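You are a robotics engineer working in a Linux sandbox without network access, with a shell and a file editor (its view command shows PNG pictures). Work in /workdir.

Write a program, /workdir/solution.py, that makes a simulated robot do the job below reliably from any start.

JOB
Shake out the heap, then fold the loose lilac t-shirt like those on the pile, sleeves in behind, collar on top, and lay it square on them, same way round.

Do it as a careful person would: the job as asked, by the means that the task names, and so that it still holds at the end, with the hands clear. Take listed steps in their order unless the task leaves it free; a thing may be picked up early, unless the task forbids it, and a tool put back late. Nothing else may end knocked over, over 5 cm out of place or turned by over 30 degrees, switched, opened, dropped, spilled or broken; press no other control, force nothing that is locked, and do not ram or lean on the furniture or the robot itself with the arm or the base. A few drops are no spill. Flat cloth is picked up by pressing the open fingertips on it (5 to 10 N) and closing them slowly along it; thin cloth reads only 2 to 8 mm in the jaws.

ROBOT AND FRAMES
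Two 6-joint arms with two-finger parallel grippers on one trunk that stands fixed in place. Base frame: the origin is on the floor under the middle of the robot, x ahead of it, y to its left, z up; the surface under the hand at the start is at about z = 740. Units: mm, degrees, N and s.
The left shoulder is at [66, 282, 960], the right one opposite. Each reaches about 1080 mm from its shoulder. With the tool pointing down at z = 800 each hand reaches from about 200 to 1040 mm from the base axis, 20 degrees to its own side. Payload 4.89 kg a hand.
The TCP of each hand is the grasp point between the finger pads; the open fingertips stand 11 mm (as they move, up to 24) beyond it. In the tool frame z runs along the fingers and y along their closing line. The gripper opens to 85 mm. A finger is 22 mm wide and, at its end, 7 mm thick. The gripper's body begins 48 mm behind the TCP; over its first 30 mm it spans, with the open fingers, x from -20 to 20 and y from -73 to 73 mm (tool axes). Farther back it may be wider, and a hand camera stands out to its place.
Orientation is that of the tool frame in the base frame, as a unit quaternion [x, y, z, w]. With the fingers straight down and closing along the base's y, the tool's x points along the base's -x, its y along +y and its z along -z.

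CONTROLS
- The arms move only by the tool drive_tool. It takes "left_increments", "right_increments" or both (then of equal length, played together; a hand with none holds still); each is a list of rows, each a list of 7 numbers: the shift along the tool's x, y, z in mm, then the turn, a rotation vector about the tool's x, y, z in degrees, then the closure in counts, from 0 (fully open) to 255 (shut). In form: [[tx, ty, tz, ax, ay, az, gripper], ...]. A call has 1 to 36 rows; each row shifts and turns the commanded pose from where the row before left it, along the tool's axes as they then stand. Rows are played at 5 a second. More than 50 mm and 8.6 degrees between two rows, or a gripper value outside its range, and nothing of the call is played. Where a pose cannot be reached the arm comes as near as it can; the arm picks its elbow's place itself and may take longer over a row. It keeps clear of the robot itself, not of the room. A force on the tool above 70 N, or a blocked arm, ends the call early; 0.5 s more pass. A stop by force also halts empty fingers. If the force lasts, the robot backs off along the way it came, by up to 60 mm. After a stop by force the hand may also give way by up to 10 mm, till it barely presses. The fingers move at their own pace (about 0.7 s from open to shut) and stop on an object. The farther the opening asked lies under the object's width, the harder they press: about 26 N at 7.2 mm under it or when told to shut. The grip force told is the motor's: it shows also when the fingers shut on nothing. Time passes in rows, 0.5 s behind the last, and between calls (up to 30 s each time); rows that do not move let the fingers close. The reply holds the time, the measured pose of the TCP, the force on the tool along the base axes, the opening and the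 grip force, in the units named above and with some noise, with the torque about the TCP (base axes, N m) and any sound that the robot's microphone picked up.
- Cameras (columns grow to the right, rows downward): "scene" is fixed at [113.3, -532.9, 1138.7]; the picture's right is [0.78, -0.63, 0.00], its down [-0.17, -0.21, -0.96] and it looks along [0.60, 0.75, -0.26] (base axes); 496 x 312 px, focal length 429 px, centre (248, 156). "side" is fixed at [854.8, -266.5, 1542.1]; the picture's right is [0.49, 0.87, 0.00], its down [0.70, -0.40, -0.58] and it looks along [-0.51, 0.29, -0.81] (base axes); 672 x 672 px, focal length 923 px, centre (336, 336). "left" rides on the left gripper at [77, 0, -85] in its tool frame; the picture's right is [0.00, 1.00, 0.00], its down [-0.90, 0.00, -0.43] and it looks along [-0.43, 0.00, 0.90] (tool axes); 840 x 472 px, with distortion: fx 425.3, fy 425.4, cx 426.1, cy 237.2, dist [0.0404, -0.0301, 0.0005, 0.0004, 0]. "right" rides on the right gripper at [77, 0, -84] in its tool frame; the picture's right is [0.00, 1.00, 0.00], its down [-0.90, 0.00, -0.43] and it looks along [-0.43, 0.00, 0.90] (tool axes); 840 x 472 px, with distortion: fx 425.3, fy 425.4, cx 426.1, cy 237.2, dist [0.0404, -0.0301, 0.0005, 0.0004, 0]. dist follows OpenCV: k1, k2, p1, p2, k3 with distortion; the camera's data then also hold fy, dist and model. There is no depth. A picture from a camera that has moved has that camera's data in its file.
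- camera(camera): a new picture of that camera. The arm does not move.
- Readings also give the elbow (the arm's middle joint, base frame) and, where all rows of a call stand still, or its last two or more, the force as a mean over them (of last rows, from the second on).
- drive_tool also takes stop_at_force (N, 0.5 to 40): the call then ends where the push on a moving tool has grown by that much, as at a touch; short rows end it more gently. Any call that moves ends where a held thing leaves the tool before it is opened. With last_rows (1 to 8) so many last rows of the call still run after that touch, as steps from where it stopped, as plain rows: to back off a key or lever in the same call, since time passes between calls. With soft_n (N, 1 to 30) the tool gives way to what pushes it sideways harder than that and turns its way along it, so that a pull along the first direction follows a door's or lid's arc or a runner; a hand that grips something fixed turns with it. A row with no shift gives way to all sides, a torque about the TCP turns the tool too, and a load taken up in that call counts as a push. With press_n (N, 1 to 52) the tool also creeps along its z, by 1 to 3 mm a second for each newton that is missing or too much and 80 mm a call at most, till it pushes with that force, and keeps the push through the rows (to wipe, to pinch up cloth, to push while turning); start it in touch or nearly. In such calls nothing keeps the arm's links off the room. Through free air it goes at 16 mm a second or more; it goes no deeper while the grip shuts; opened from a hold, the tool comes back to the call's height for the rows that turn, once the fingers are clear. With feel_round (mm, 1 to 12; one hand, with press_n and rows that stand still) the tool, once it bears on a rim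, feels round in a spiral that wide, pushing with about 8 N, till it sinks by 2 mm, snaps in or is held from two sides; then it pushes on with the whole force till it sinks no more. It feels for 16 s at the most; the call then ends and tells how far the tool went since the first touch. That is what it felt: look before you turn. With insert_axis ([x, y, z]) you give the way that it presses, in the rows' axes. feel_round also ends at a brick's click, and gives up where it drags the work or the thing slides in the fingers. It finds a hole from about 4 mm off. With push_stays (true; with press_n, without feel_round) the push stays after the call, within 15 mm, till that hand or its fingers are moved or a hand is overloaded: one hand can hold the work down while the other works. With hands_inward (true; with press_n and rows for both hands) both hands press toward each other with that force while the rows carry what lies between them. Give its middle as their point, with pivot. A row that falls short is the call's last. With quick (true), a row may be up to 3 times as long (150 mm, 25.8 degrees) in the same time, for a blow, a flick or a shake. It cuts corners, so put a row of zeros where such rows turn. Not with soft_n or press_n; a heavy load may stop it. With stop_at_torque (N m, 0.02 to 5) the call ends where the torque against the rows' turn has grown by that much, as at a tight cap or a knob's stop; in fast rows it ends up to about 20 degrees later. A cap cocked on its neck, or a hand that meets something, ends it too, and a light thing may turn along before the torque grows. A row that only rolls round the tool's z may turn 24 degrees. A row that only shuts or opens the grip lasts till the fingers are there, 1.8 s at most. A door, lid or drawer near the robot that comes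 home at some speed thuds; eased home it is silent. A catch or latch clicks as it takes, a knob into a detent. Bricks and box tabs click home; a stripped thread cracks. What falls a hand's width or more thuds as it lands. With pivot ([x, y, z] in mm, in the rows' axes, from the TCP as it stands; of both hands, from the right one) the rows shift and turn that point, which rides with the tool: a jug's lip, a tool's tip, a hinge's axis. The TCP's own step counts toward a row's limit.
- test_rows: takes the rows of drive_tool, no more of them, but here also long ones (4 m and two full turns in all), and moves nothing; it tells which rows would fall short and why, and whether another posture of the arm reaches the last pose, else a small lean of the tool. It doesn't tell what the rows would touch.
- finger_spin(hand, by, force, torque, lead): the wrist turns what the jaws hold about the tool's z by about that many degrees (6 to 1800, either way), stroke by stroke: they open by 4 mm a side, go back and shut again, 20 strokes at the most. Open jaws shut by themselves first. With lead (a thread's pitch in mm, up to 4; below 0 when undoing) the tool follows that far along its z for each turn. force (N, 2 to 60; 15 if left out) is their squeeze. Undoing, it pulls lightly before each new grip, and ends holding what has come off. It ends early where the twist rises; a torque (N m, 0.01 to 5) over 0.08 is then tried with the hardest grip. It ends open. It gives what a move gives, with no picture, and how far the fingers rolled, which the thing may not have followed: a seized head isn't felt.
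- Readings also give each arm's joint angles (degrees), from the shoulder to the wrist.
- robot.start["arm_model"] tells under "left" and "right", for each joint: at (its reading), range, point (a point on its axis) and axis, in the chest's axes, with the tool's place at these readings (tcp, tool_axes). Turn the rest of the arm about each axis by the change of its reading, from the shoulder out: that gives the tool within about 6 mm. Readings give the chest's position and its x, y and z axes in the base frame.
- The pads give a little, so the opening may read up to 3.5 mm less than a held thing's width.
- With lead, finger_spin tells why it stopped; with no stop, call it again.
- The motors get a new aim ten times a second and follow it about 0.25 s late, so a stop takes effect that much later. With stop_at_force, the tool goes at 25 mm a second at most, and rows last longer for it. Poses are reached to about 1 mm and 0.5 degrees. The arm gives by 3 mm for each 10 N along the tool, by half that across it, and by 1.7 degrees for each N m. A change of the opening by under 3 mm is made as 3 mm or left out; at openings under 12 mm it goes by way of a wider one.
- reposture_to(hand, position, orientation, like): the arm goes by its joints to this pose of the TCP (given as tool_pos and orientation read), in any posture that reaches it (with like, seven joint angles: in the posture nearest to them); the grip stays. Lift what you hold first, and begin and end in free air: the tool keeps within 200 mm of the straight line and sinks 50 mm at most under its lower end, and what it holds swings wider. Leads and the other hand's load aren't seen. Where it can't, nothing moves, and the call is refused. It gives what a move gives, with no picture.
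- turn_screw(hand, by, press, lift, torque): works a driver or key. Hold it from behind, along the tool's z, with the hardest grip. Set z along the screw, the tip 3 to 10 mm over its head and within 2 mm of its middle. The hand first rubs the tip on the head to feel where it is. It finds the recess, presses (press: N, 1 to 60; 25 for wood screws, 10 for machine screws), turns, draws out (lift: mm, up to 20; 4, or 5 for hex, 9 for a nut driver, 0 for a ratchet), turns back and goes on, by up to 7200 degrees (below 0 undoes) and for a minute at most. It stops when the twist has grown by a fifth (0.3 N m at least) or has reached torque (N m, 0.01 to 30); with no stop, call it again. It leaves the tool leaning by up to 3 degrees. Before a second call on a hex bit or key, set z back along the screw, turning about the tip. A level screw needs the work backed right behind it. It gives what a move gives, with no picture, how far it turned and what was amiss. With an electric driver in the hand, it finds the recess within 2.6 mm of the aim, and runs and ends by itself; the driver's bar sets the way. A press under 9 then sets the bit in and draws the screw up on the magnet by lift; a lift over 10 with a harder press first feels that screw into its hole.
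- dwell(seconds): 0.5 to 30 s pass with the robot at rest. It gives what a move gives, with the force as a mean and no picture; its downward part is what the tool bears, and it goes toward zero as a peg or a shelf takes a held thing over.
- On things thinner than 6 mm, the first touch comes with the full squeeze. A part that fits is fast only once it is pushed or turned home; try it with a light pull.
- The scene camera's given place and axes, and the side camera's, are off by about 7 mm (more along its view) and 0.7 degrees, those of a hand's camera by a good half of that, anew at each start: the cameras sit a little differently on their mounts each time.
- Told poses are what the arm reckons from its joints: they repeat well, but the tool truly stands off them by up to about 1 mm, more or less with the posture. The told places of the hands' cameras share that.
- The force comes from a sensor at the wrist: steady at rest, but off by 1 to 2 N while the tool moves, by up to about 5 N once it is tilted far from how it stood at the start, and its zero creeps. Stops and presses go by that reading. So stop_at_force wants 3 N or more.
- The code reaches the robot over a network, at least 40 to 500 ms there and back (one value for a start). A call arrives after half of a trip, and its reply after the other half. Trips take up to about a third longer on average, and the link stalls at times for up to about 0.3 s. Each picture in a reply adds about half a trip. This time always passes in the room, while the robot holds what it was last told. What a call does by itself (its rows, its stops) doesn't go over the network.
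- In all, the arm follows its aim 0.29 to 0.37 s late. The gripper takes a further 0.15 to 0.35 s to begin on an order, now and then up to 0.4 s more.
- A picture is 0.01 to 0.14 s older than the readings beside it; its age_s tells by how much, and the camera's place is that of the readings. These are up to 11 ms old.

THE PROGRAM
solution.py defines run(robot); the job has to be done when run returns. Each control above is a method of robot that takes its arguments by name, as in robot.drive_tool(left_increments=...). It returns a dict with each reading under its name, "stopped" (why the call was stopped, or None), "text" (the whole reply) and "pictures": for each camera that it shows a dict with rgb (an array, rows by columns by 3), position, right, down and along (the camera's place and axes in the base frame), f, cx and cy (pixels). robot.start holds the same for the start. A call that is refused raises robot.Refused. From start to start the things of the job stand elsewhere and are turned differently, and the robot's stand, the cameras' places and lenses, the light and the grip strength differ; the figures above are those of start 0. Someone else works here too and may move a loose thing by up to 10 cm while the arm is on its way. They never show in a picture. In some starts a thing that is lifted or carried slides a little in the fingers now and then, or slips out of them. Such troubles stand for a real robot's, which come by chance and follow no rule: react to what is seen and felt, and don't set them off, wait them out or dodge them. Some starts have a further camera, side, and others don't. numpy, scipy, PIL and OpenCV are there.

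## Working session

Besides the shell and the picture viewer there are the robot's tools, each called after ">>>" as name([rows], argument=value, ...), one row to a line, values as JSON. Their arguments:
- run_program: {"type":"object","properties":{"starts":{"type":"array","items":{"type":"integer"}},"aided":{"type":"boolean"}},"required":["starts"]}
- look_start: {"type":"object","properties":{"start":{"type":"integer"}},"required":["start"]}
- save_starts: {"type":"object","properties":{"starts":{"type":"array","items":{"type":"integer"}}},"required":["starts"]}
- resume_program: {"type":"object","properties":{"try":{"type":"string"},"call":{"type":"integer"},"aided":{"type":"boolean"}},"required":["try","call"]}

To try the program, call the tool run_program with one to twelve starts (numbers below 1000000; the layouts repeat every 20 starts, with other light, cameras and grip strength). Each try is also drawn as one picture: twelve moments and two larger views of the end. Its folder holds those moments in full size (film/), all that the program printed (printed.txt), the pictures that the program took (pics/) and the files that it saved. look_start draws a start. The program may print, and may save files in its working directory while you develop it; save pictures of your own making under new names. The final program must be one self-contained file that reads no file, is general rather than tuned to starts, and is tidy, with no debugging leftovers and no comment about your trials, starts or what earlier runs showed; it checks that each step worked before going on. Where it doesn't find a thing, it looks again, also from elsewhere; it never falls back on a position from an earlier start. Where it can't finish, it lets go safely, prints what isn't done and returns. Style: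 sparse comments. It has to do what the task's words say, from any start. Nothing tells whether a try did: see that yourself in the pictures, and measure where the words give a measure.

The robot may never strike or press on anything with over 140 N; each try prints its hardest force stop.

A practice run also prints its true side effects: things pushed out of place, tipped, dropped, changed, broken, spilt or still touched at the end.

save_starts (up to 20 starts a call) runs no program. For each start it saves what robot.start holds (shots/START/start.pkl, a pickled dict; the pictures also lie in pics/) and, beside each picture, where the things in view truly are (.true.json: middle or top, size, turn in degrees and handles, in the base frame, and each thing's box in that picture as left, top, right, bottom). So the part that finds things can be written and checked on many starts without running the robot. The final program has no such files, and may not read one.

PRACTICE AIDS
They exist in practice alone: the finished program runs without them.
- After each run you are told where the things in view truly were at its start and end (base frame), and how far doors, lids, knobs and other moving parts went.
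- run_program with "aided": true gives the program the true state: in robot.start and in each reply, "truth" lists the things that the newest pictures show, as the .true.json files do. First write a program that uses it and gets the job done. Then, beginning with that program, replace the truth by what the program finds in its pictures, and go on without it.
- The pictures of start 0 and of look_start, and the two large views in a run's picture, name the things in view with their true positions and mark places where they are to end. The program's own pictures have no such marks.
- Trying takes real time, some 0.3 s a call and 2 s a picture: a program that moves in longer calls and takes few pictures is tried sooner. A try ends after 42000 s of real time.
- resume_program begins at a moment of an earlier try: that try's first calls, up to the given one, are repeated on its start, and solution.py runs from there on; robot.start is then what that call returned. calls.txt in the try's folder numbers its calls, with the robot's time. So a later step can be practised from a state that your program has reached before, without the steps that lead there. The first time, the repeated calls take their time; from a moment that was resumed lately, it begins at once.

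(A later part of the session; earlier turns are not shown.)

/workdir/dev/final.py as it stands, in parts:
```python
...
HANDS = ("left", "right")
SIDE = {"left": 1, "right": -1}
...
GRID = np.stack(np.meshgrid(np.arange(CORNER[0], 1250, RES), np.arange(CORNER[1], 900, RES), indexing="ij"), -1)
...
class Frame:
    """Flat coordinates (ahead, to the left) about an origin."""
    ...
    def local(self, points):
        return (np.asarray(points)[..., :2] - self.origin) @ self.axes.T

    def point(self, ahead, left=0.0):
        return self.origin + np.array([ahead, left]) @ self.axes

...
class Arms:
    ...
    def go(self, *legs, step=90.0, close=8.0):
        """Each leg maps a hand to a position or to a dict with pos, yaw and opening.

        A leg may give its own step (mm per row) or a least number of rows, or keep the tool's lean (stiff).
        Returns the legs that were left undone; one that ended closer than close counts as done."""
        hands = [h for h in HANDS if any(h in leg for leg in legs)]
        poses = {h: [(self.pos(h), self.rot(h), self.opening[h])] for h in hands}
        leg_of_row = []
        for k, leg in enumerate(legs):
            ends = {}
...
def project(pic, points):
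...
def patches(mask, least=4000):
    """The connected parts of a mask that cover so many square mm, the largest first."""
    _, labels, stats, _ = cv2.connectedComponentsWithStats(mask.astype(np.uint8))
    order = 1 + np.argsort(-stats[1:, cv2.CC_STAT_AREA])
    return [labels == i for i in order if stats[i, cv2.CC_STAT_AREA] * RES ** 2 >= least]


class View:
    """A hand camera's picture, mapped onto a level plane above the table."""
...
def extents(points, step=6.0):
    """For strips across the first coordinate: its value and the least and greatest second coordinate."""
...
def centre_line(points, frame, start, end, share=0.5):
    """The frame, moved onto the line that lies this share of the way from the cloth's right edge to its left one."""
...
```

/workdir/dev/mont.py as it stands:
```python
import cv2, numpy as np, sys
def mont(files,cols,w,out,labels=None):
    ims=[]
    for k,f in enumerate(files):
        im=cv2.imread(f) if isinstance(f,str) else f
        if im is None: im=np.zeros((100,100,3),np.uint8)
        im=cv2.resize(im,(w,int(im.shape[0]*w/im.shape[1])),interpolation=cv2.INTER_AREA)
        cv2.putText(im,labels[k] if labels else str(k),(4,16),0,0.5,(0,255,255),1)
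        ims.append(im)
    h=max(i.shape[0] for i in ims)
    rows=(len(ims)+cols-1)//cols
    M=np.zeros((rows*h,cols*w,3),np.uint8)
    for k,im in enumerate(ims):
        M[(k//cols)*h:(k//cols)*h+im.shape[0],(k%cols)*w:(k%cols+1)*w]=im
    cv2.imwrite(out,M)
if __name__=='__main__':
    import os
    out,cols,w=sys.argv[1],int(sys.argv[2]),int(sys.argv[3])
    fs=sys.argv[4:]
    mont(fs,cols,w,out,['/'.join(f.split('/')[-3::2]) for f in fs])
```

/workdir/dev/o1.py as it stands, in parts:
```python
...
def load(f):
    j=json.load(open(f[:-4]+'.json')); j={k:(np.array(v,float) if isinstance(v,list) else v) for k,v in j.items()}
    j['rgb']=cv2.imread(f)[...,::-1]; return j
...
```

View /workdir/dev/m.png

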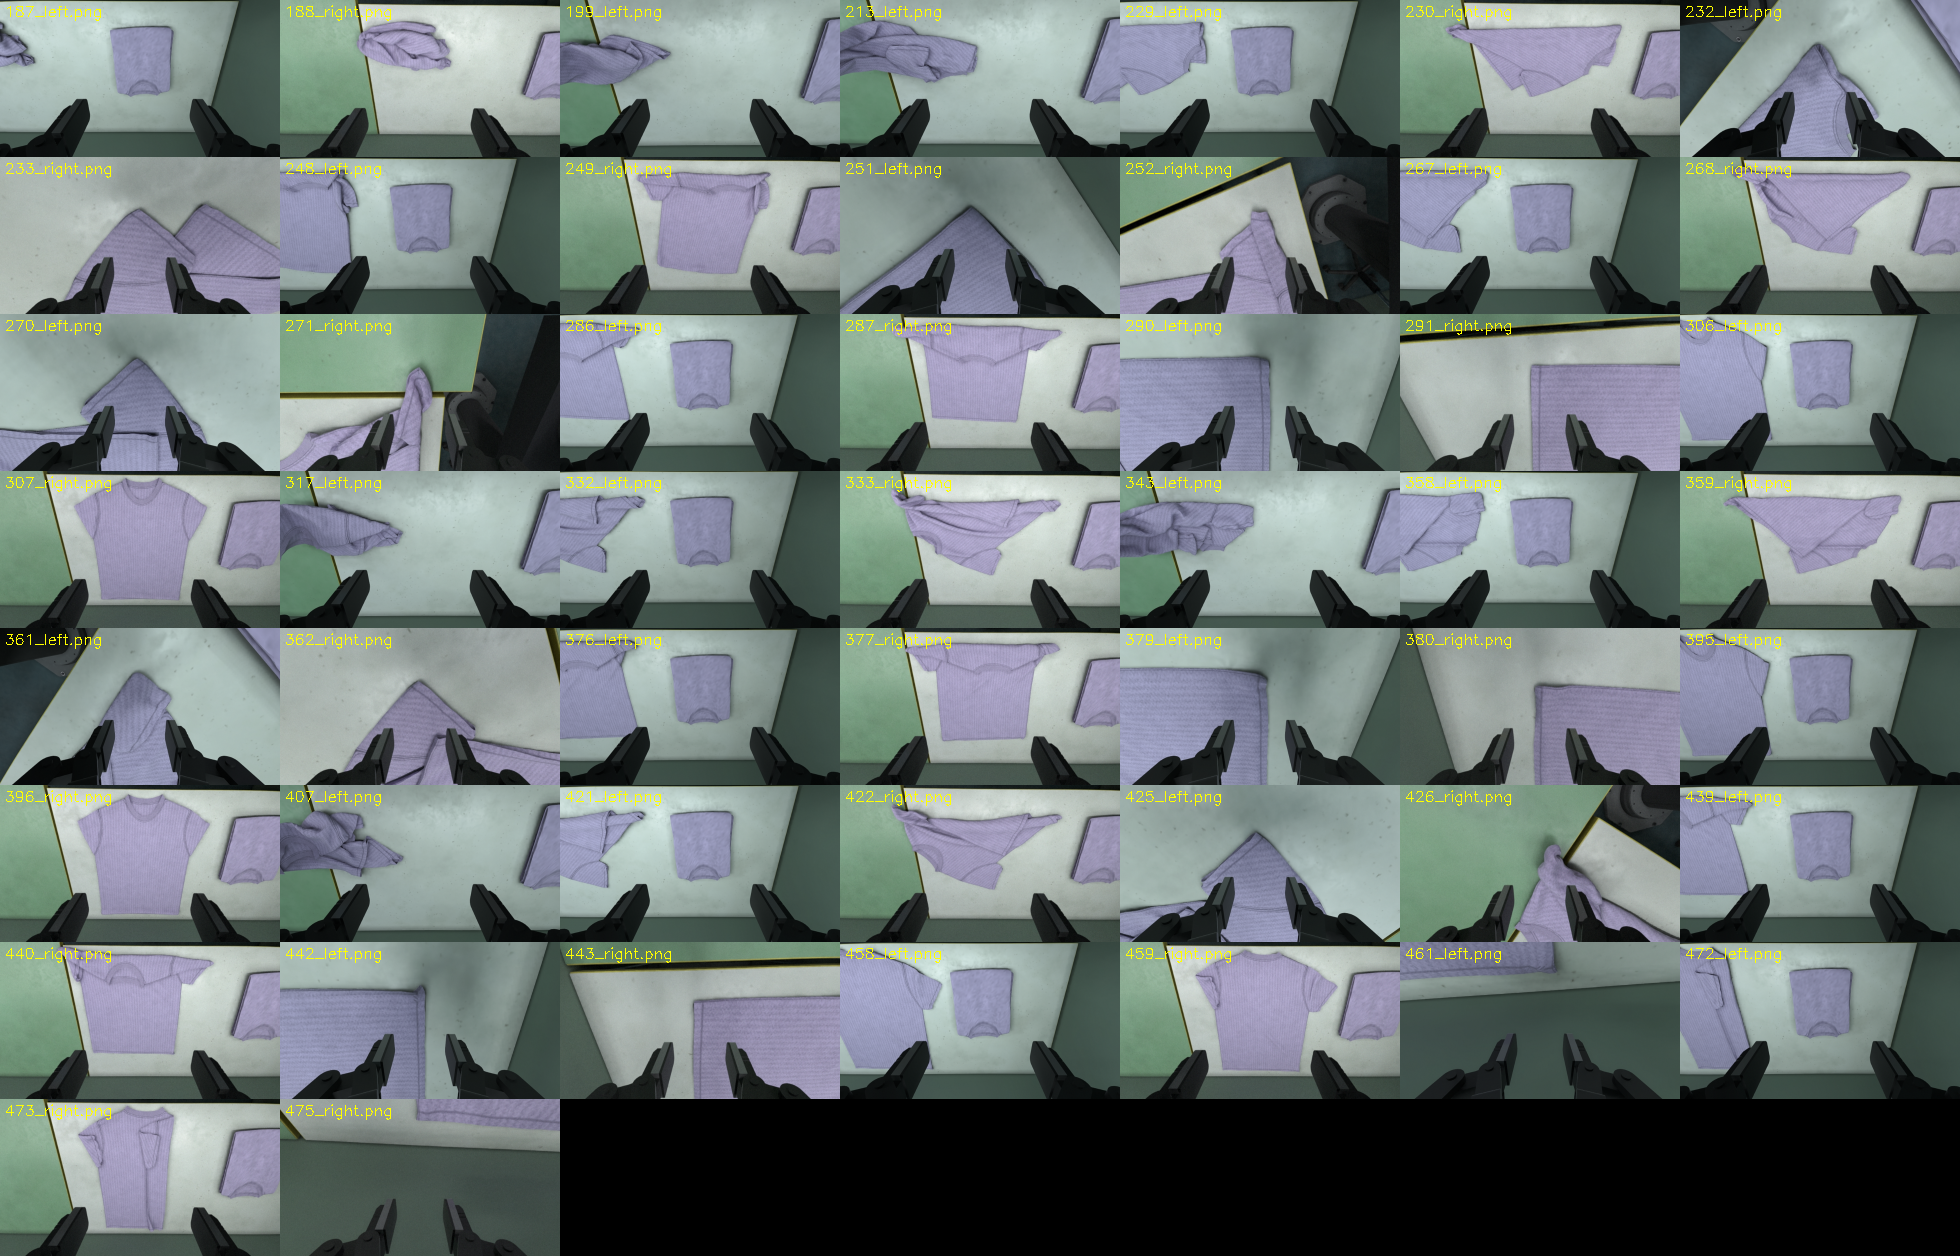

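```bash
cd /workdir/runs; grep -h -B1 -A2 "held thing left" 0*/printed.txt | cut -c1-240; grep -E "gap (0\.7|1\.[56]) " 0{1,2}*/printed.txt | cut -c1-220; cd /workdir/dev; python3 - <<'EOF'
import glob
from mont import mont
fs=[f for f in sorted(glob.glob('../runs/025_start101/pics/*.png')) if 110<int(f.split('/')[-1][:3])]
print(len(fs))
mont(fs,7,280,'m.png',[f.split('/')[-1] for f in fs])
EOF
tail -n +120 ../runs/025_start101/calls.txt | awk '{printf "%s:%d%s ", $1,$2,($4=="camera"?"c":"")}'
```

```text
 low t 8.5 real 40 L [ 420.  419. 1300.] 85.2 [ 1.5 -0.1 -1.1] R [449. -67. 767.] 85.2 [0.1 1.  0.7] None []
 pinched t 11.4 real 166 L [ 419.  419. 1300.] 85.2 [ 0.5 -0.6 -0.7] R [450. -67. 758.] 69.2 [-1.6  0.2  6.5] stopped in row 7 (right hand): the held thing left the tool; the commanded pose is now the measured one []
 raised t 13.4 real 234 L [ 419.  419. 1300.] 85.2 [ 0.3  0.1 -1.2] R [450. -67. 825.] 0.0 [-0.5  1.7 -0.1] None []
--
 low t 43.7 real 1288 L [ 420.  421. 1200.] 85.1 [-0.7  0.3 -1.2] R [626.  19. 767.] 85.1 [ 0.1 -0.1  0.5] None []
 pinched t 46.1 real 1339 L [ 420.  421. 1200.] 85.1 [-0.6  0.5 -1.7] R [627.  20. 758.] 68.8 [-0.2 -0.3 -0.4] stopped in row 6 (right hand): the held thing left the tool; the commanded pose is now the measured one []
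 raised t 47.4 real 1382 L [ 420.  421. 1200.] 85.1 [-0.7  0.3 -1.3] R [627.  20. 828.] 0.0 [0.  0.4 0.1] None []
--
 low t 38.0 real 1333 L [ 420.  420. 1198.] 85.1 [-0.2 -1.1 -0.1] R [ 591. -131.  767.] 85.1 [ 0.2 -0.2 -0.2] None []
 pinched t 42.0 real 1454 L [ 420.  420. 1198.] 85.1 [-0.2 -0.8  0.3] R [ 591. -131.  765.] 16.7 [-0.2 -0.6  0.5] stopped in row 9 (right hand): the held thing left the tool; the commanded pose is now the measured one []
 raised t 43.8 real 1497 L [ 420.  420. 1198.] 85.1 [-0.1 -0.7 -0.1] R [ 591. -131.  834.] 0.0 [-0.2  0.2  0.3] None []
--
one row low 11.9 real 50 [ 750.6 -329.3  757.6] 85.2 [0.1 0.8 0.6] [ 450.3  450.4 1199.5] 85.2 [-0.2  0.  -0.4] None
one row call 14.1 real 56 [ 751.5 -329.   763.8] 34.4 [-1.1 -1.5  5.3] [ 450.2  450.4 1199.5] 85.2 [ 0.   0.1 -0.5] stopped in row 2 (right hand): the held thing left the tool; the commanded pose is now the measured one
clock: 15.1
left_tool_pos: [450.3, 450.4, 1199.5]
--
split call 19.7 real 72 [ 749.6 -330.1  751.3] 85.6 [-2.7  1.2  8.2] [ 450.   450.5 1199.6] 85.2 [ 0.7 -0.4 -0.5] None
split call 21.4 real 76 [ 751.3 -330.8  764.1] 30.0 [-6.3  1.5 24.1] [ 449.8  450.4 1199.7] 85.2 [-0.5 -0.6  0.2] stopped in row 1 (right hand): the held thing left the tool; the commanded pose is now the measured one
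three low 25.7 real 86 [ 750.  -329.9  756.8] 85.2 [-0.3  0.8 -0.4] [ 450.3  450.4 1199.5] 85.2 [ 0.3  0.1 -0.5] None
three call 28.5 real 93 [ 751.6 -329.7  764.4] 28.4 [0.  0.5 0.3] [ 450.3  450.4 1199.5] 85.2 [ 0.7 -0.1 -0.4] stopped in row 5 (right hand): the held thing left the tool; the commanded pose is now the measured one
half low 33.2 real 106 [ 749.8 -330.   765.9] 52.0 [0.2 1.1 0.3] [ 450.3  450.5 1199.5] 85.2 [ 0.4  0.6 -0.2] None
half call 36.2 real 114 [ 750.  -330.4  764.4] 0.0 [-2.2  0.8  6.7] [ 450.1  450.5 1199.6] 85.2 [ 0.5  0.3 -0.3] None
--
half split call 41.6 real 131 [ 750.4 -330.   761.1] 52.0 [ 0.2 -0.8  5.9] [ 450.2  450.5 1199.6] 85.2 [ 0.4  0.2 -0.9] None
half split call 43.3 real 136 [ 751.  -329.3  764.5] 25.2 [0.6 1.  2.3] [ 450.2  450.5 1199.5] 85.2 [ 0.4  0.8 -1. ] stopped in row 1 (right hand): the held thing left the tool; the commanded pose is now the measured one
half split call 45.0 real 143 [ 750.9 -329.5  764.5] 0.0 [-1.4  1.2  6.7] [ 450.1  450.5 1199.6] 85.2 [ 0.6  0.4 -1.2] None
both half low 51.4 real 159 [ 750.3 -330.3  766. ] 52.0 [-0.5  1.5 -0.2] [849.9 198.5 765.1] 52.0 [ 0.   0.5 -0.4] None
both half call 53.6 real 166 [ 749.7 -330.   764.7] 0.0 [-0.1  0.5  0.9] [850.  197.8 763.9] 0.0 [-1.8  0.6  4.2] stopped in row 4 (left hand): the held thing left the tool; the commanded pose is now the measured one
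both half 3 low 57.6 real 178 [ 750.5 -330.   765.6] 51.6 [-0.8  1.7  0.6] [849.9 200.  765.7] 52.4 [ 0.3  0.1 -0.1] None
both half 3 call 60.4 real 187 [ 750.3 -330.   764.9] 18.8 [-0.3  1.6  0.8] [850.8 200.1 764.4] 14.8 [ 0.3 -0.5  0.1] stopped in row 5 (right hand): the held thing left the tool; the commanded pose is now the measured one
both moving low 65.1 real 198 [ 751.  -330.3  766. ] 52.0 [0.6 0.7 1. ] [849.9 200.1 765.5] 51.1 [-0.1 -0.2 -0.3] None
both moving call 67.3 real 204 [ 750.5 -329.5  763.8] 35.6 [0.7 0.7 1.5] [850.  199.7 762.9] 36.9 [ 0.5 -0.5  0.9] stopped in row 5 (left hand): the held thing left the tool; the commanded pose is now the measured one
tilt low 71.6 real 214 [ 749.9 -330.4  769.5] 51.6 [-0.7  0.8 -0.4] [850.5 199.9 802.4] 0.0 [-0.2 -0.4 -1. ] None
tilt call 73.0 real 218 [ 752.6 -330.4  764. ] 51.6 [-0.3  0.7  0.8] [850.4 199.9 802.5] 0.0 [-0.3  0.  -0.5] None
tilt call 75.0 real 224 [ 752.9 -330.7  767. ] 0.0 [0.4 1.1 0.9] [850.4 200.  802.5] 0.0 [-0.1 -0.2 -0.8] stopped in row 1 (right hand): the held thing left the tool; the commanded pose is now the measured one
height 0 low 79.7 real 235 [ 749.8 -329.9  756.8] 84.8 [-0.2  1.   0.2] [850.5 199.9 802.4] 0.0 [0.2 0.  0. ] None
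height 0 call 81.7 real 240 [ 750.  -330.   751.5] 85.6 [-2.3  1.1  7.4] [850.3 199.9 802.6] 0.0 [0.2 0.  0. ] None
--
25 t45 r883 pinched | l [ 508. 470. 1320.] gap 85.2 F [0.3 0.1 0.4] r [748. -23. 751.] gap 5.3 F [0.5 0.4 0.9]
   STOP 28 stopped in row 11 (right hand): the held thing left the tool; the commanded pose is now the measured one
28 t56 r1122 setback the shirt slipped out of the fingers | l [ 548. 206. 1186.] gap 85.2 F [-0.2 0. -0.1] r [ 690. -255. 1339.] gap 0.0 F [-0.1 -0.2 0. ]
32 t59 r1153 survey 750 | truth [[780, -177, 745], [571, -246, 741], [619, -265, 741], [802, -227, 741]] neck [657.0, -168.0, 746.0] open 0.14 top 860.0
--
48 t104 r2278 pinched | l [ 538. 421. 1190.] gap 85.2 F [ 0.2 0. -0.1] r [ 762. -345. 746.] gap 5.3 F [0.1 0.5 1.6]
   STOP 49 stopped in row 10 (right hand): the held thing left the tool; the commanded pose is now the measured one
49 t106 r2370 setback the shirt slipped out of the fingers | l [ 538. 419. 1190.] gap 85.2 F [-0.6 0.5 -0.1] r [ 669. -62. 1403.] gap 0.0 F [-1. -0.6 0.6]
53 t109 r2399 survey 750 | truth [[687, -94, 742], [612, -355, 742], [672, -387, 749], [667, -12, 755]] neck [671.0, -113.0, 765.0] open 0.26 top 820.0
--
69 t160 r3538 pinched | l [ 540. 420. 1191.] gap 85.2 F [ 0. -0.4 -0.1] r [ 641. -241. 746.] gap 4.4 F [1. 0.5 1.1]
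   STOP 70 stopped in row 15 (right hand): the held thing left the tool; the commanded pose is now the measured one
70 t164 r3660 setback the shirt slipped out of the fingers | l [ 538. 421. 1190.] gap 85.2 F [ 0.2 -0.2 -0.1] r [ 664. -64. 1690.] gap 0.0 F [-0.3 -0.5 0.2]
Not done
--
42 t89 r4231 taut 695 1.75
   STOP 43 stopped in row 3 (left hand): the held thing left the tool; the commanded pose is now the measured one
43 t90 r4289 setback the shirt slipped out of the fingers | l [ 550. 294. 1510.] gap 0.0 grip 26 F [-1.8 -2.2 0.9] r [ 550. -434. 1510.] gap 3.1 grip 33 F [ 0.1 2.3 -0.9]
48 t98 r4917 survey | truth [[498, -233, 742], [712, -75, 742], [410, -102, 741], [699, -110, 741]] neck [636.0, -61.0, 807.0] open 0.2 top 828.0
--
32 t67 r4021 pressed {r:0} | r [388. 255. 736.] gap 56.8 grip 1 F [ 0.9 -3.6 7.8]
   STOP 33 stopped in row 1 (right hand): the held thing left the tool; the commanded pose is now the measured one
34 t70 r4202 pinched | r [388. 255. 741.] gap 3.9 grip 28 F [ 0.1 -0.2 4.5]
38 t82 r4989 trail [498.5 -12.3] 828 | truth [[609, -526, 1066], [638, -466, 742], [494, -11, 749], [545, -393, 741]] neck [497.0, -143.0, 742.0] open 0.25 top 1080.0
--
98 t212 r6249 pinched | l [432. 75. 745.] gap 6.4 grip 7 F [-0.5 -0.7 6.3] r [ 442. -155. 745.] gap 6.4 grip 8 F [ 0.6 -0.8 5.5]
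   STOP 99 stopped in row 4 (left hand): the held thing left the tool; the commanded pose is now the measured one
99 t213 r6302 setback the shirt slipped out of the fingers | l [447. 80. 866.] gap 0.0 grip 22 F [-0.6 -0.6 -0.4] r [ 470. -156. 864.] gap 4.8 grip 4 F [ 0.1 0. -0.6]
103 t219 r6377 survey
--
44 t105 r3475 taut 705 1.65
   STOP 45 stopped in row 3 (right hand): the held thing left the tool; the commanded pose is now the measured one
45 t106 r3510 taut 737 0.05
46 t108 r3578 setback the shirt slipped out of the fingers | l [ 550. 314. 1510.] gap 2.4 grip 20 F [-0.3 -1.2 -2.3] r [ 550. -454. 1510.] gap 0.0 grip 17 F [ 0. -0.8 0.8]
013_start5/printed.txt:110 t244 r11796 hanging 0 | l [ 653. 543. 1135.] gap 1.6 grip 31 F [-0.3 -0.4 -0.3] r [ 670. 301. 1132.] gap 5.6 grip 30 F [-1.7 -0.8 0.5]
018_start36/printed.txt:55 t128 r4858 pinched | l [961. 147. 743.] gap 0.7 grip 0 F [-1.7 0.9 5.6] r [ 974. -300. 742.] gap 0.0 grip 31 F [-0.8 -0.7 5.6]
020_start38/printed.txt:74 t176 r4824 pinched | l [954. 199. 746.] gap 3.6 grip 9 F [-2.1 1. 4.5] r [409. 234. 748.] gap 1.5 grip 44 F [-1.2 0.2 5.7]
020_start56/printed.txt:85 t185 r5436 pinched | l [ 538. -298. 750.] gap 1.6 grip 28 F [-0.5 1.3 5.7] r [ 999. -224. 748.] gap 5.6 grip 4 F [-0.8 -0.2 5.5]
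58
120:301 121:303 122:305 123:308 124:311 125:311c 126:314 127:315 128:317 129:319 130:321 131:327 132:330 133:332 134:337 135:342 136:344 137:346 138:350 139:350c 140:351c 141:354 142:356 143:357 144:360 145:363 146:369 147:373 148:378 149:383 150:383c 151:387 152:388 153:390 154:392 155:393 156:395 157:398 158:400 159:403 160:408 161:413 162:414c 163:417 164:419 165:420 166:422 167:424 168:426 169:428 170:430 171:436 172:440 173:444 174:449 175:449c 176:452 177:453 178:455 179:457 180:460 181:464 182:465 183:467 184:470 185:473 186:477 187:480 188:483 189:484c 190:484c 191:488 192:489c 193:489c 194:492 195:494 196:500 197:506 198:510 199:511 200:513 201:516 202:519 203:523 204:525 205:528 206:529c 207:529c 208:533 209:533c 210:534c 211:536 212:538 213:540 214:546 215:550 216:551 217:553 218:556 219:560 220:565 221:567 222:570 223:574 224:575c 225:576c 226:579 227:580 228:582 229:584 230:587 231:593 232:598 233:603 234:608 235:608c 236:611 237:613 238:615 239:618 240:624 241:628 242:630 243:632 244:635 245:638 246:642 247:644 248:648 249:648c 250:649c 251:653 252:654c 253:655c 254:658 255:659 256:662 257:668 258:672 259:674 260:676 261:679 262:682 263:686 264:688 265:691 266:691c 267:692c 268:696 269:697c 270:698c 271:700 272:702 273:705 274:707 275:711 276:713 277:714 278:718 279:721 280:724 281:726 282:730 283:730c 284:731c 285:734 286:734c 287:735c 288:737 289:739 290:741 291:747 292:750 293:753 294:754 295:758 296:762 297:767 298:768 299:772 300:776 301:776c 302:777c 303:781 304:782c 305:785 306:787 307:789 308:791 309:797 310:800 311:802 312:803 313:808 314:808c 315:809c 316:812 317:813c 318:816 319:817 320:820 321:822 322:825 323:828 324:834 325:837 326:840 327:841 328:845 329:845c 330:846c 331:849 332:849c 333:850c 334:852 335:854 336:856 337:862 338:864 339:867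 340:867c 341:868c 342:873 343:875 344:877 345:881 346:881c 347:882c 348:885 349:886c 350:886c 351:889 352:890 353:893 354:899 355:902 356:907 357:907c 358:911 359:913 360:915 361:918 362:921 363:921c 364:922 
```

View /workdir/dev/m.png

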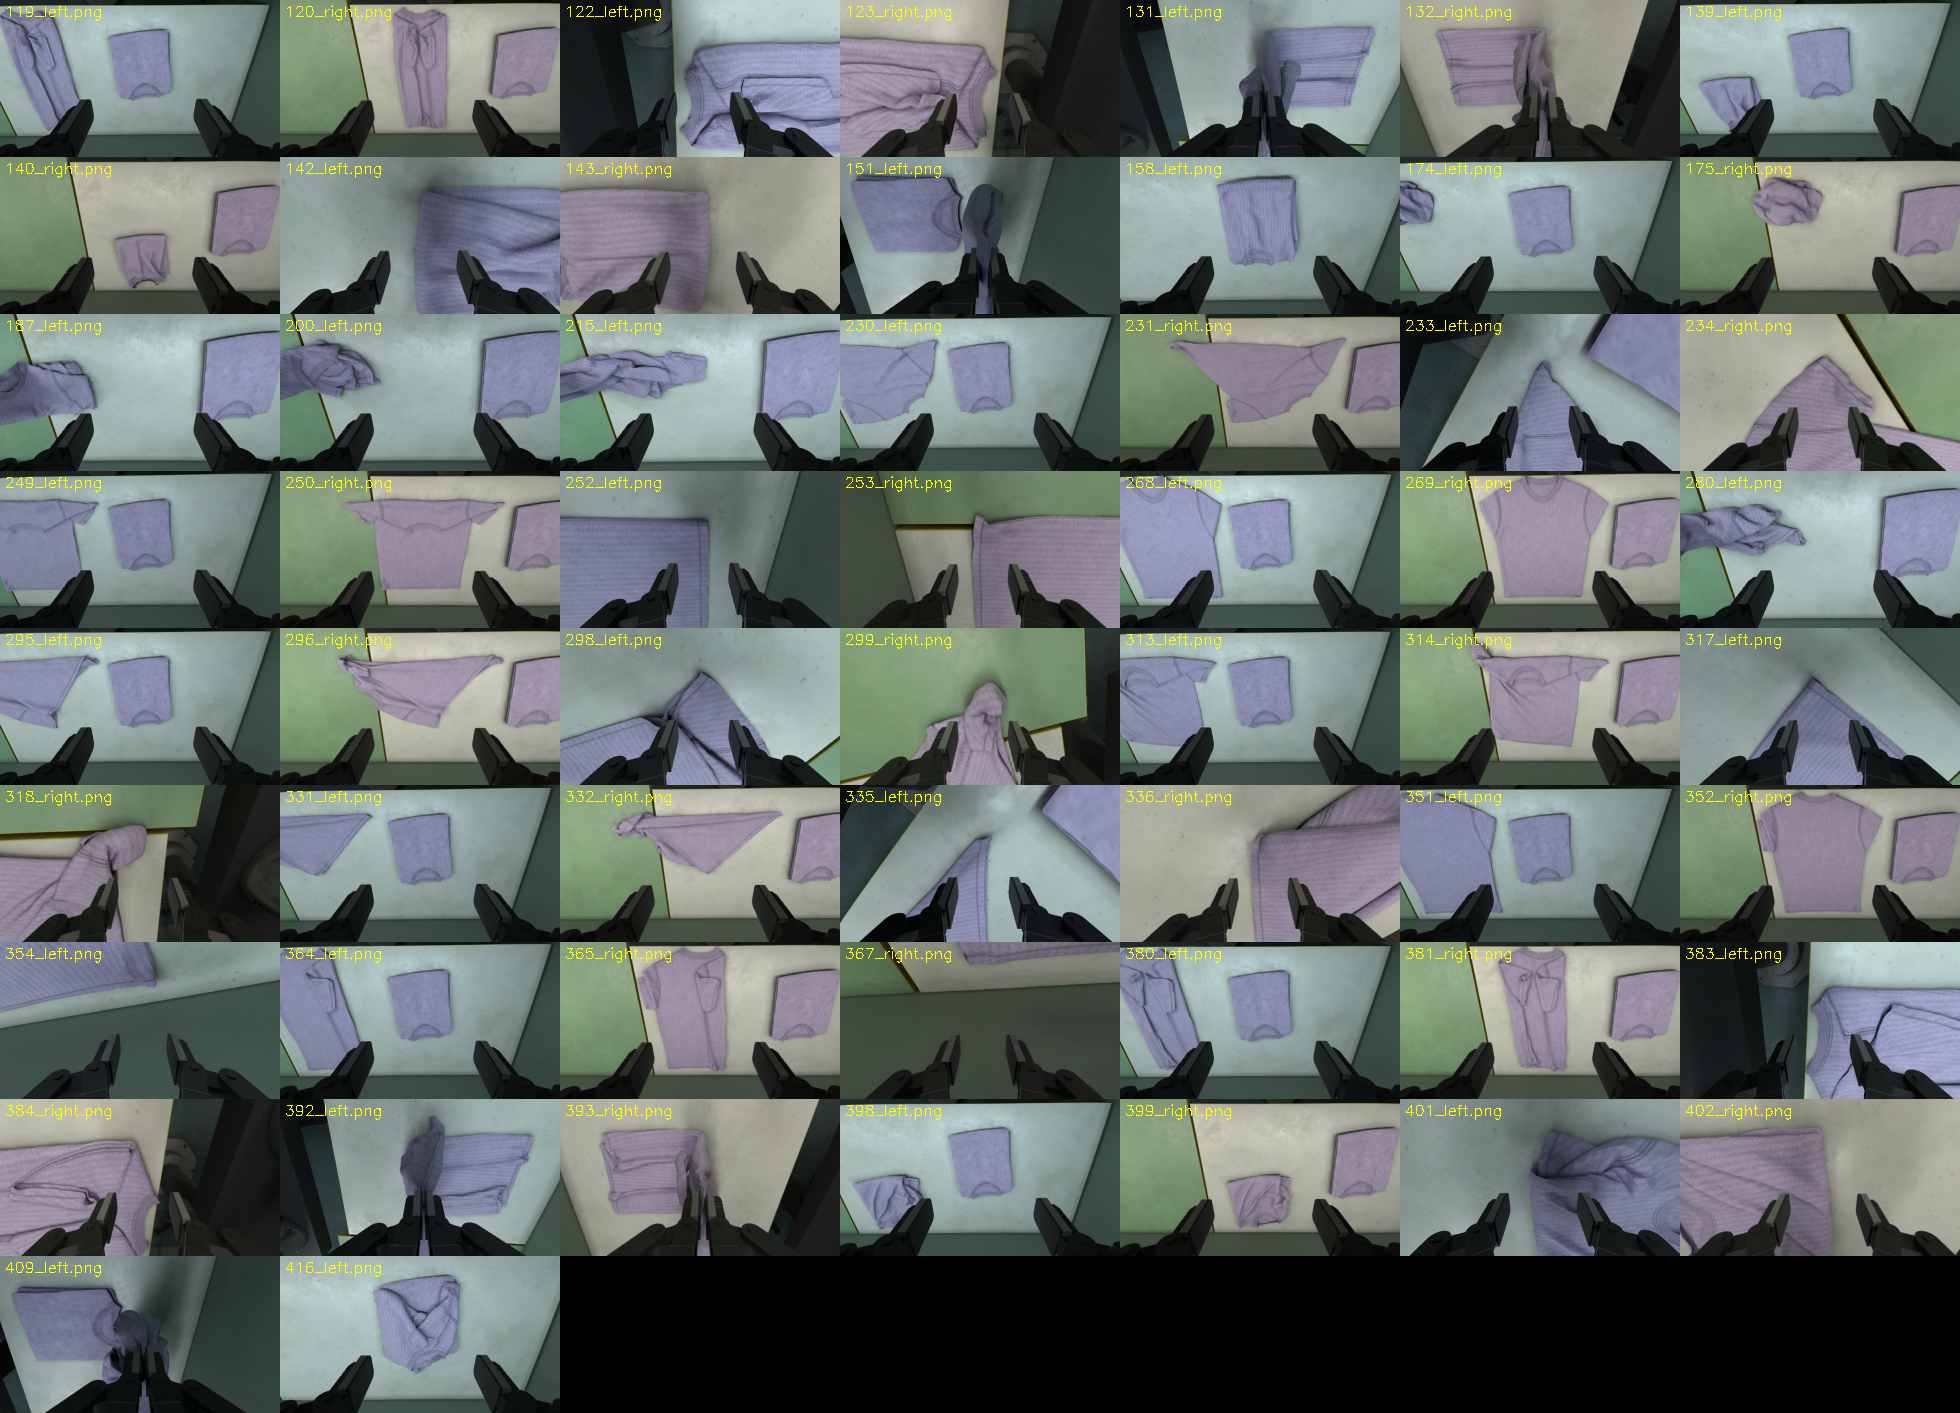

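```bash
cd /workdir/runs/025_start101/pics; python3 /workdir/dev/mont.py /workdir/dev/m.png 3 640 381_right.png 383_left.png 384_right.png 392_left.png 393_right.png 399_right.png 120_right.png 122_left.png 123_right.png 131_left.png 132_right.png 140_right.png
```

```text
(no output)
```

View /workdir/dev/m.png

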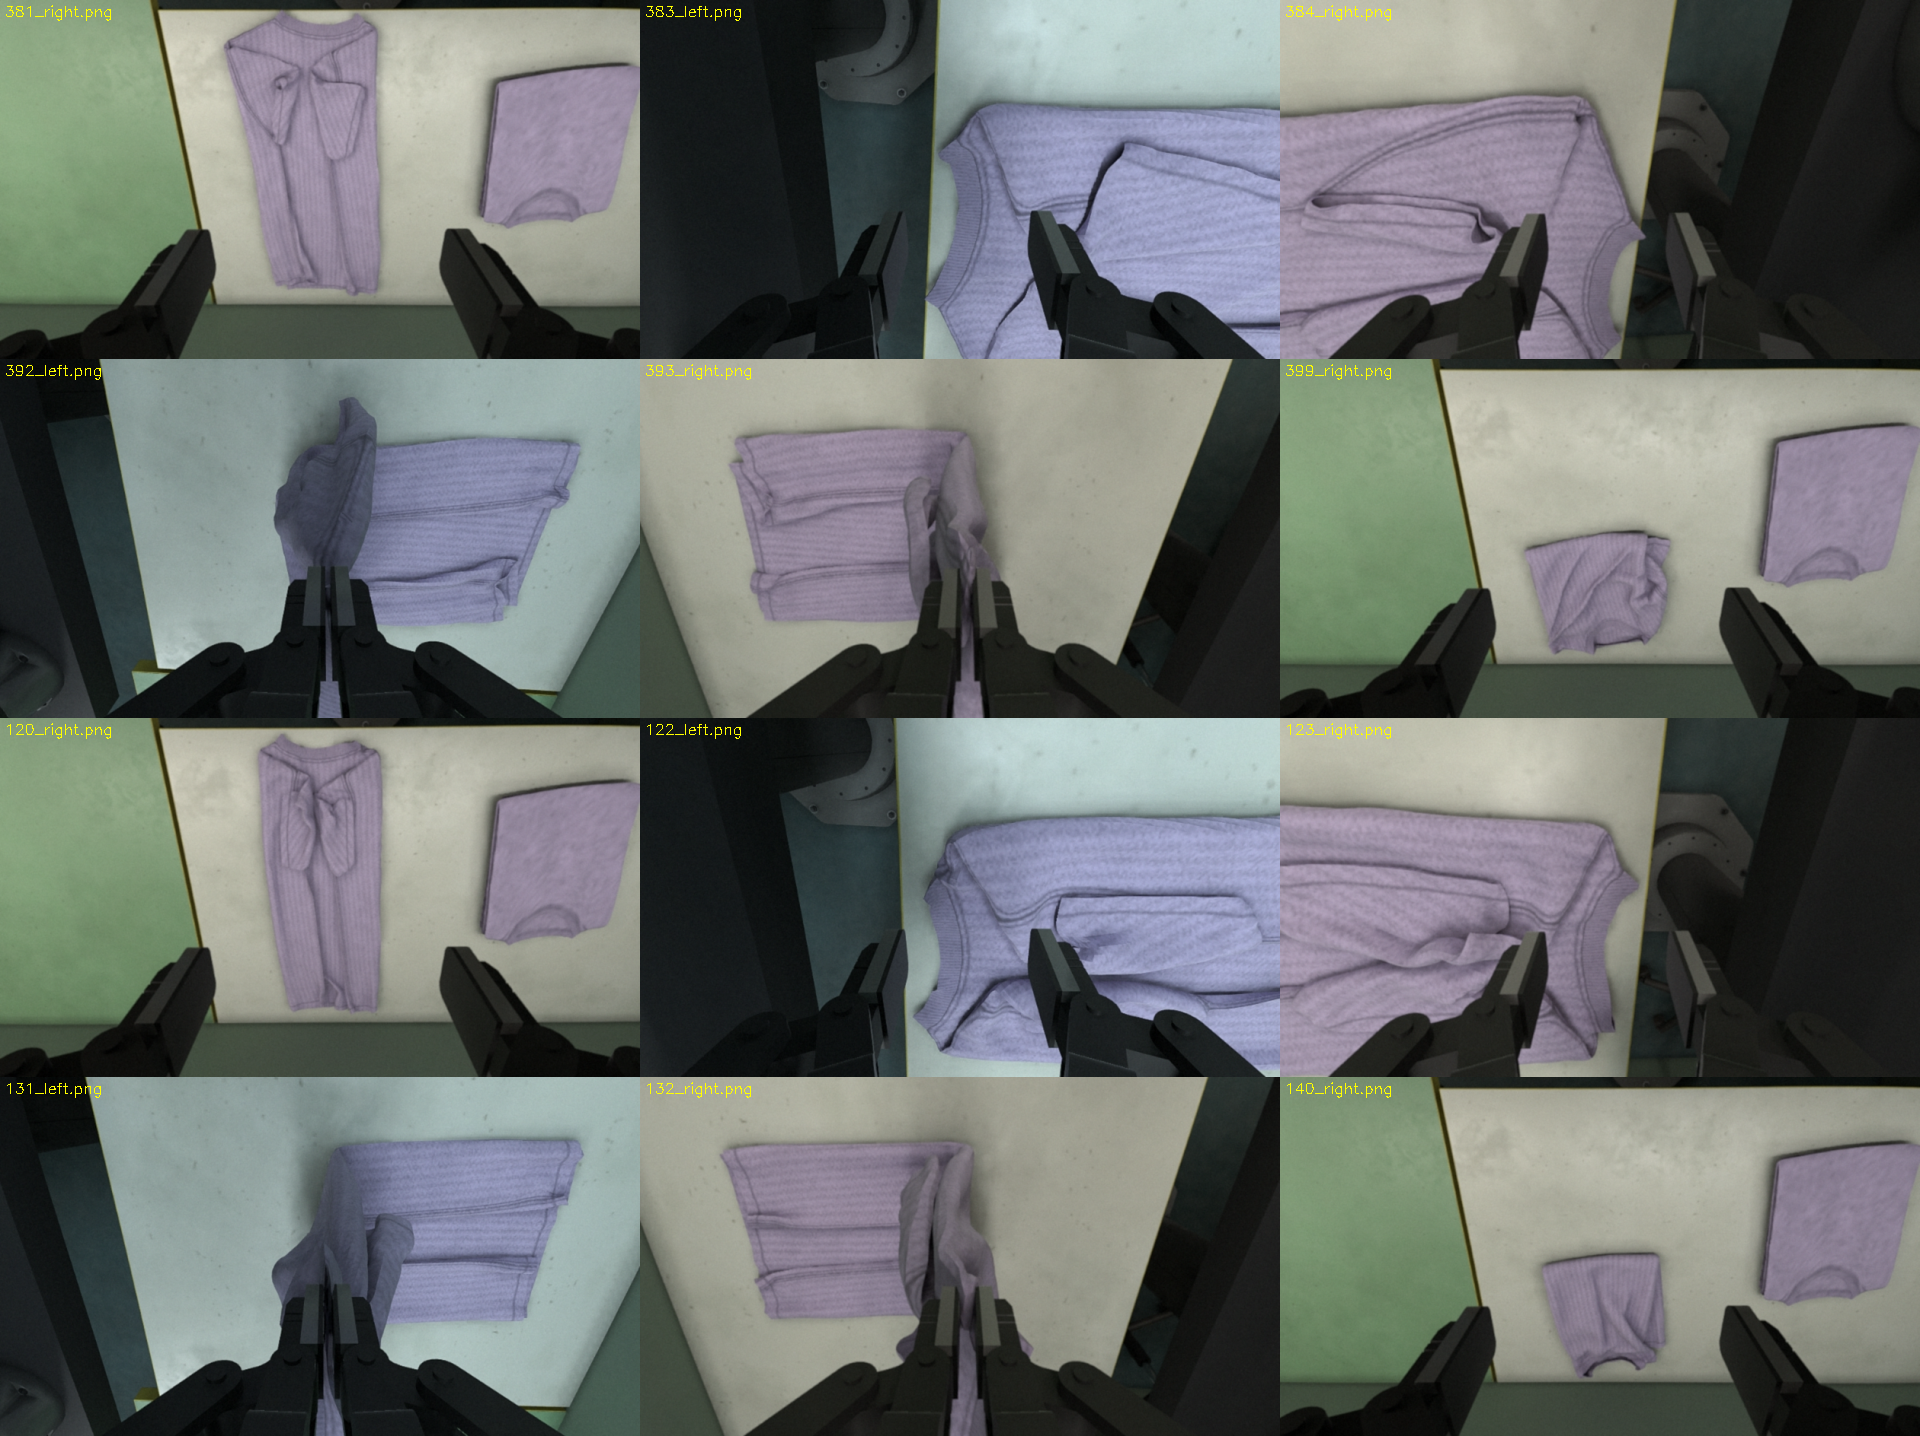

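```bash
cd /workdir/dev; cat > sh.py <<'EOF'
import sys, glob, numpy as np, cv2
sys.path.insert(0,'/workdir/dev')
from o1 import load
from final import *
def strips(d):
    fs=sorted(glob.glob(d+'/pics/*.png')); fs=[f for f in fs if 'left' in f[-9:] or 'right' in f[-10:]]
    P=[load(f) for f in fs]; out=[]
    for i,(f,p) in enumerate(zip(fs,P)):
        if i>1 and i+1<len(fs) and f.endswith('left.png') and p['position'][2]<1000 and abs(p['right'][0])>0.95 and p['position'][0]<470 and P[i-1]['position'][2]>1400:
            v=View(P[i-1],8); ps=[m for m in patches(v.lilac&(GRID[...,1]<230),40000)]
            if ps and np.ptp(GRID[ps[0]][:,0])>600 and np.ptp(GRID[ps[0]][:,1])<400: out.append((f[-12:-9],P[i-1],v,ps[0]))
    return out
def rules(local):
    ahead, low, high = extents(local); part=(ahead>55)&(ahead<110); R={}
    for h,edge in zip(HANDS,(np.median(high[part]),np.median(low[part]))):
        out=edge-25*SIDE[h]; seam=np.percentile(local[np.abs(local[:,1]-out)<10,0],0.5)
        R[h]=[(seam+14,out,48)]
        corner=np.percentile(local[SIDE[h]*(local[:,1]-edge)>-12,0],0.1)
        R[h].append((corner+NEW[0],edge-NEW[1]*SIDE[h],NEW[2]))
    return R
NEW=(12,21,54)
tiles=[]
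for d in sys.argv[1:]:
    for n,p,v,m in strips(d):
        pts=GRID[m]; fr=centre_line(pts,Frame(pts.mean(0),0),-260,260); fr=Frame(fr.point(np.percentile(fr.local(pts)[:,0],0.1)),fr.angle)
        res=0.8
        A,B=np.meshgrid(np.arange(140,-30,-res),np.arange(175,-175,-res),indexing='ij')
        uv=project(p,np.dstack([fr.origin+np.dstack([A,B])@fr.axes,np.full(A.shape,748)])).astype(np.float32)
        im=cv2.remap(np.ascontiguousarray(p['rgb'][...,::-1]),uv[...,0],uv[...,1],cv2.INTER_CUBIC).astype(np.float32)
        im=np.clip((im-np.median(im))*2.2+140,0,255).astype(np.uint8)
        R=rules(fr.local(pts))
        for h in R:
            for (a,l,o),col in zip(R[h],((0,0,255),(0,255,0))):
                for s in (-1,1):
                    q=[(int((175-l+u)/res),int((140-a-s*w)/res)) for u,w in ((-11,o/2),(11,o/2+7))]
                    cv2.rectangle(im,q[0],q[1],col,1)
        cv2.putText(im,d.split('start')[-1]+' '+n,(170,16),0,0.6,(0,255,255),2); tiles.append(im)
while len(tiles)%4: tiles.append(np.zeros_like(tiles[0]))
cv2.imwrite('m.png',np.vstack([np.hstack(tiles[i:i+4]) for i in range(0,len(tiles),4)]))
EOF
python3 sh.py ../runs/025_start* ../runs/021_start* ../runs/020_start*
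```

```text
(no output)
```

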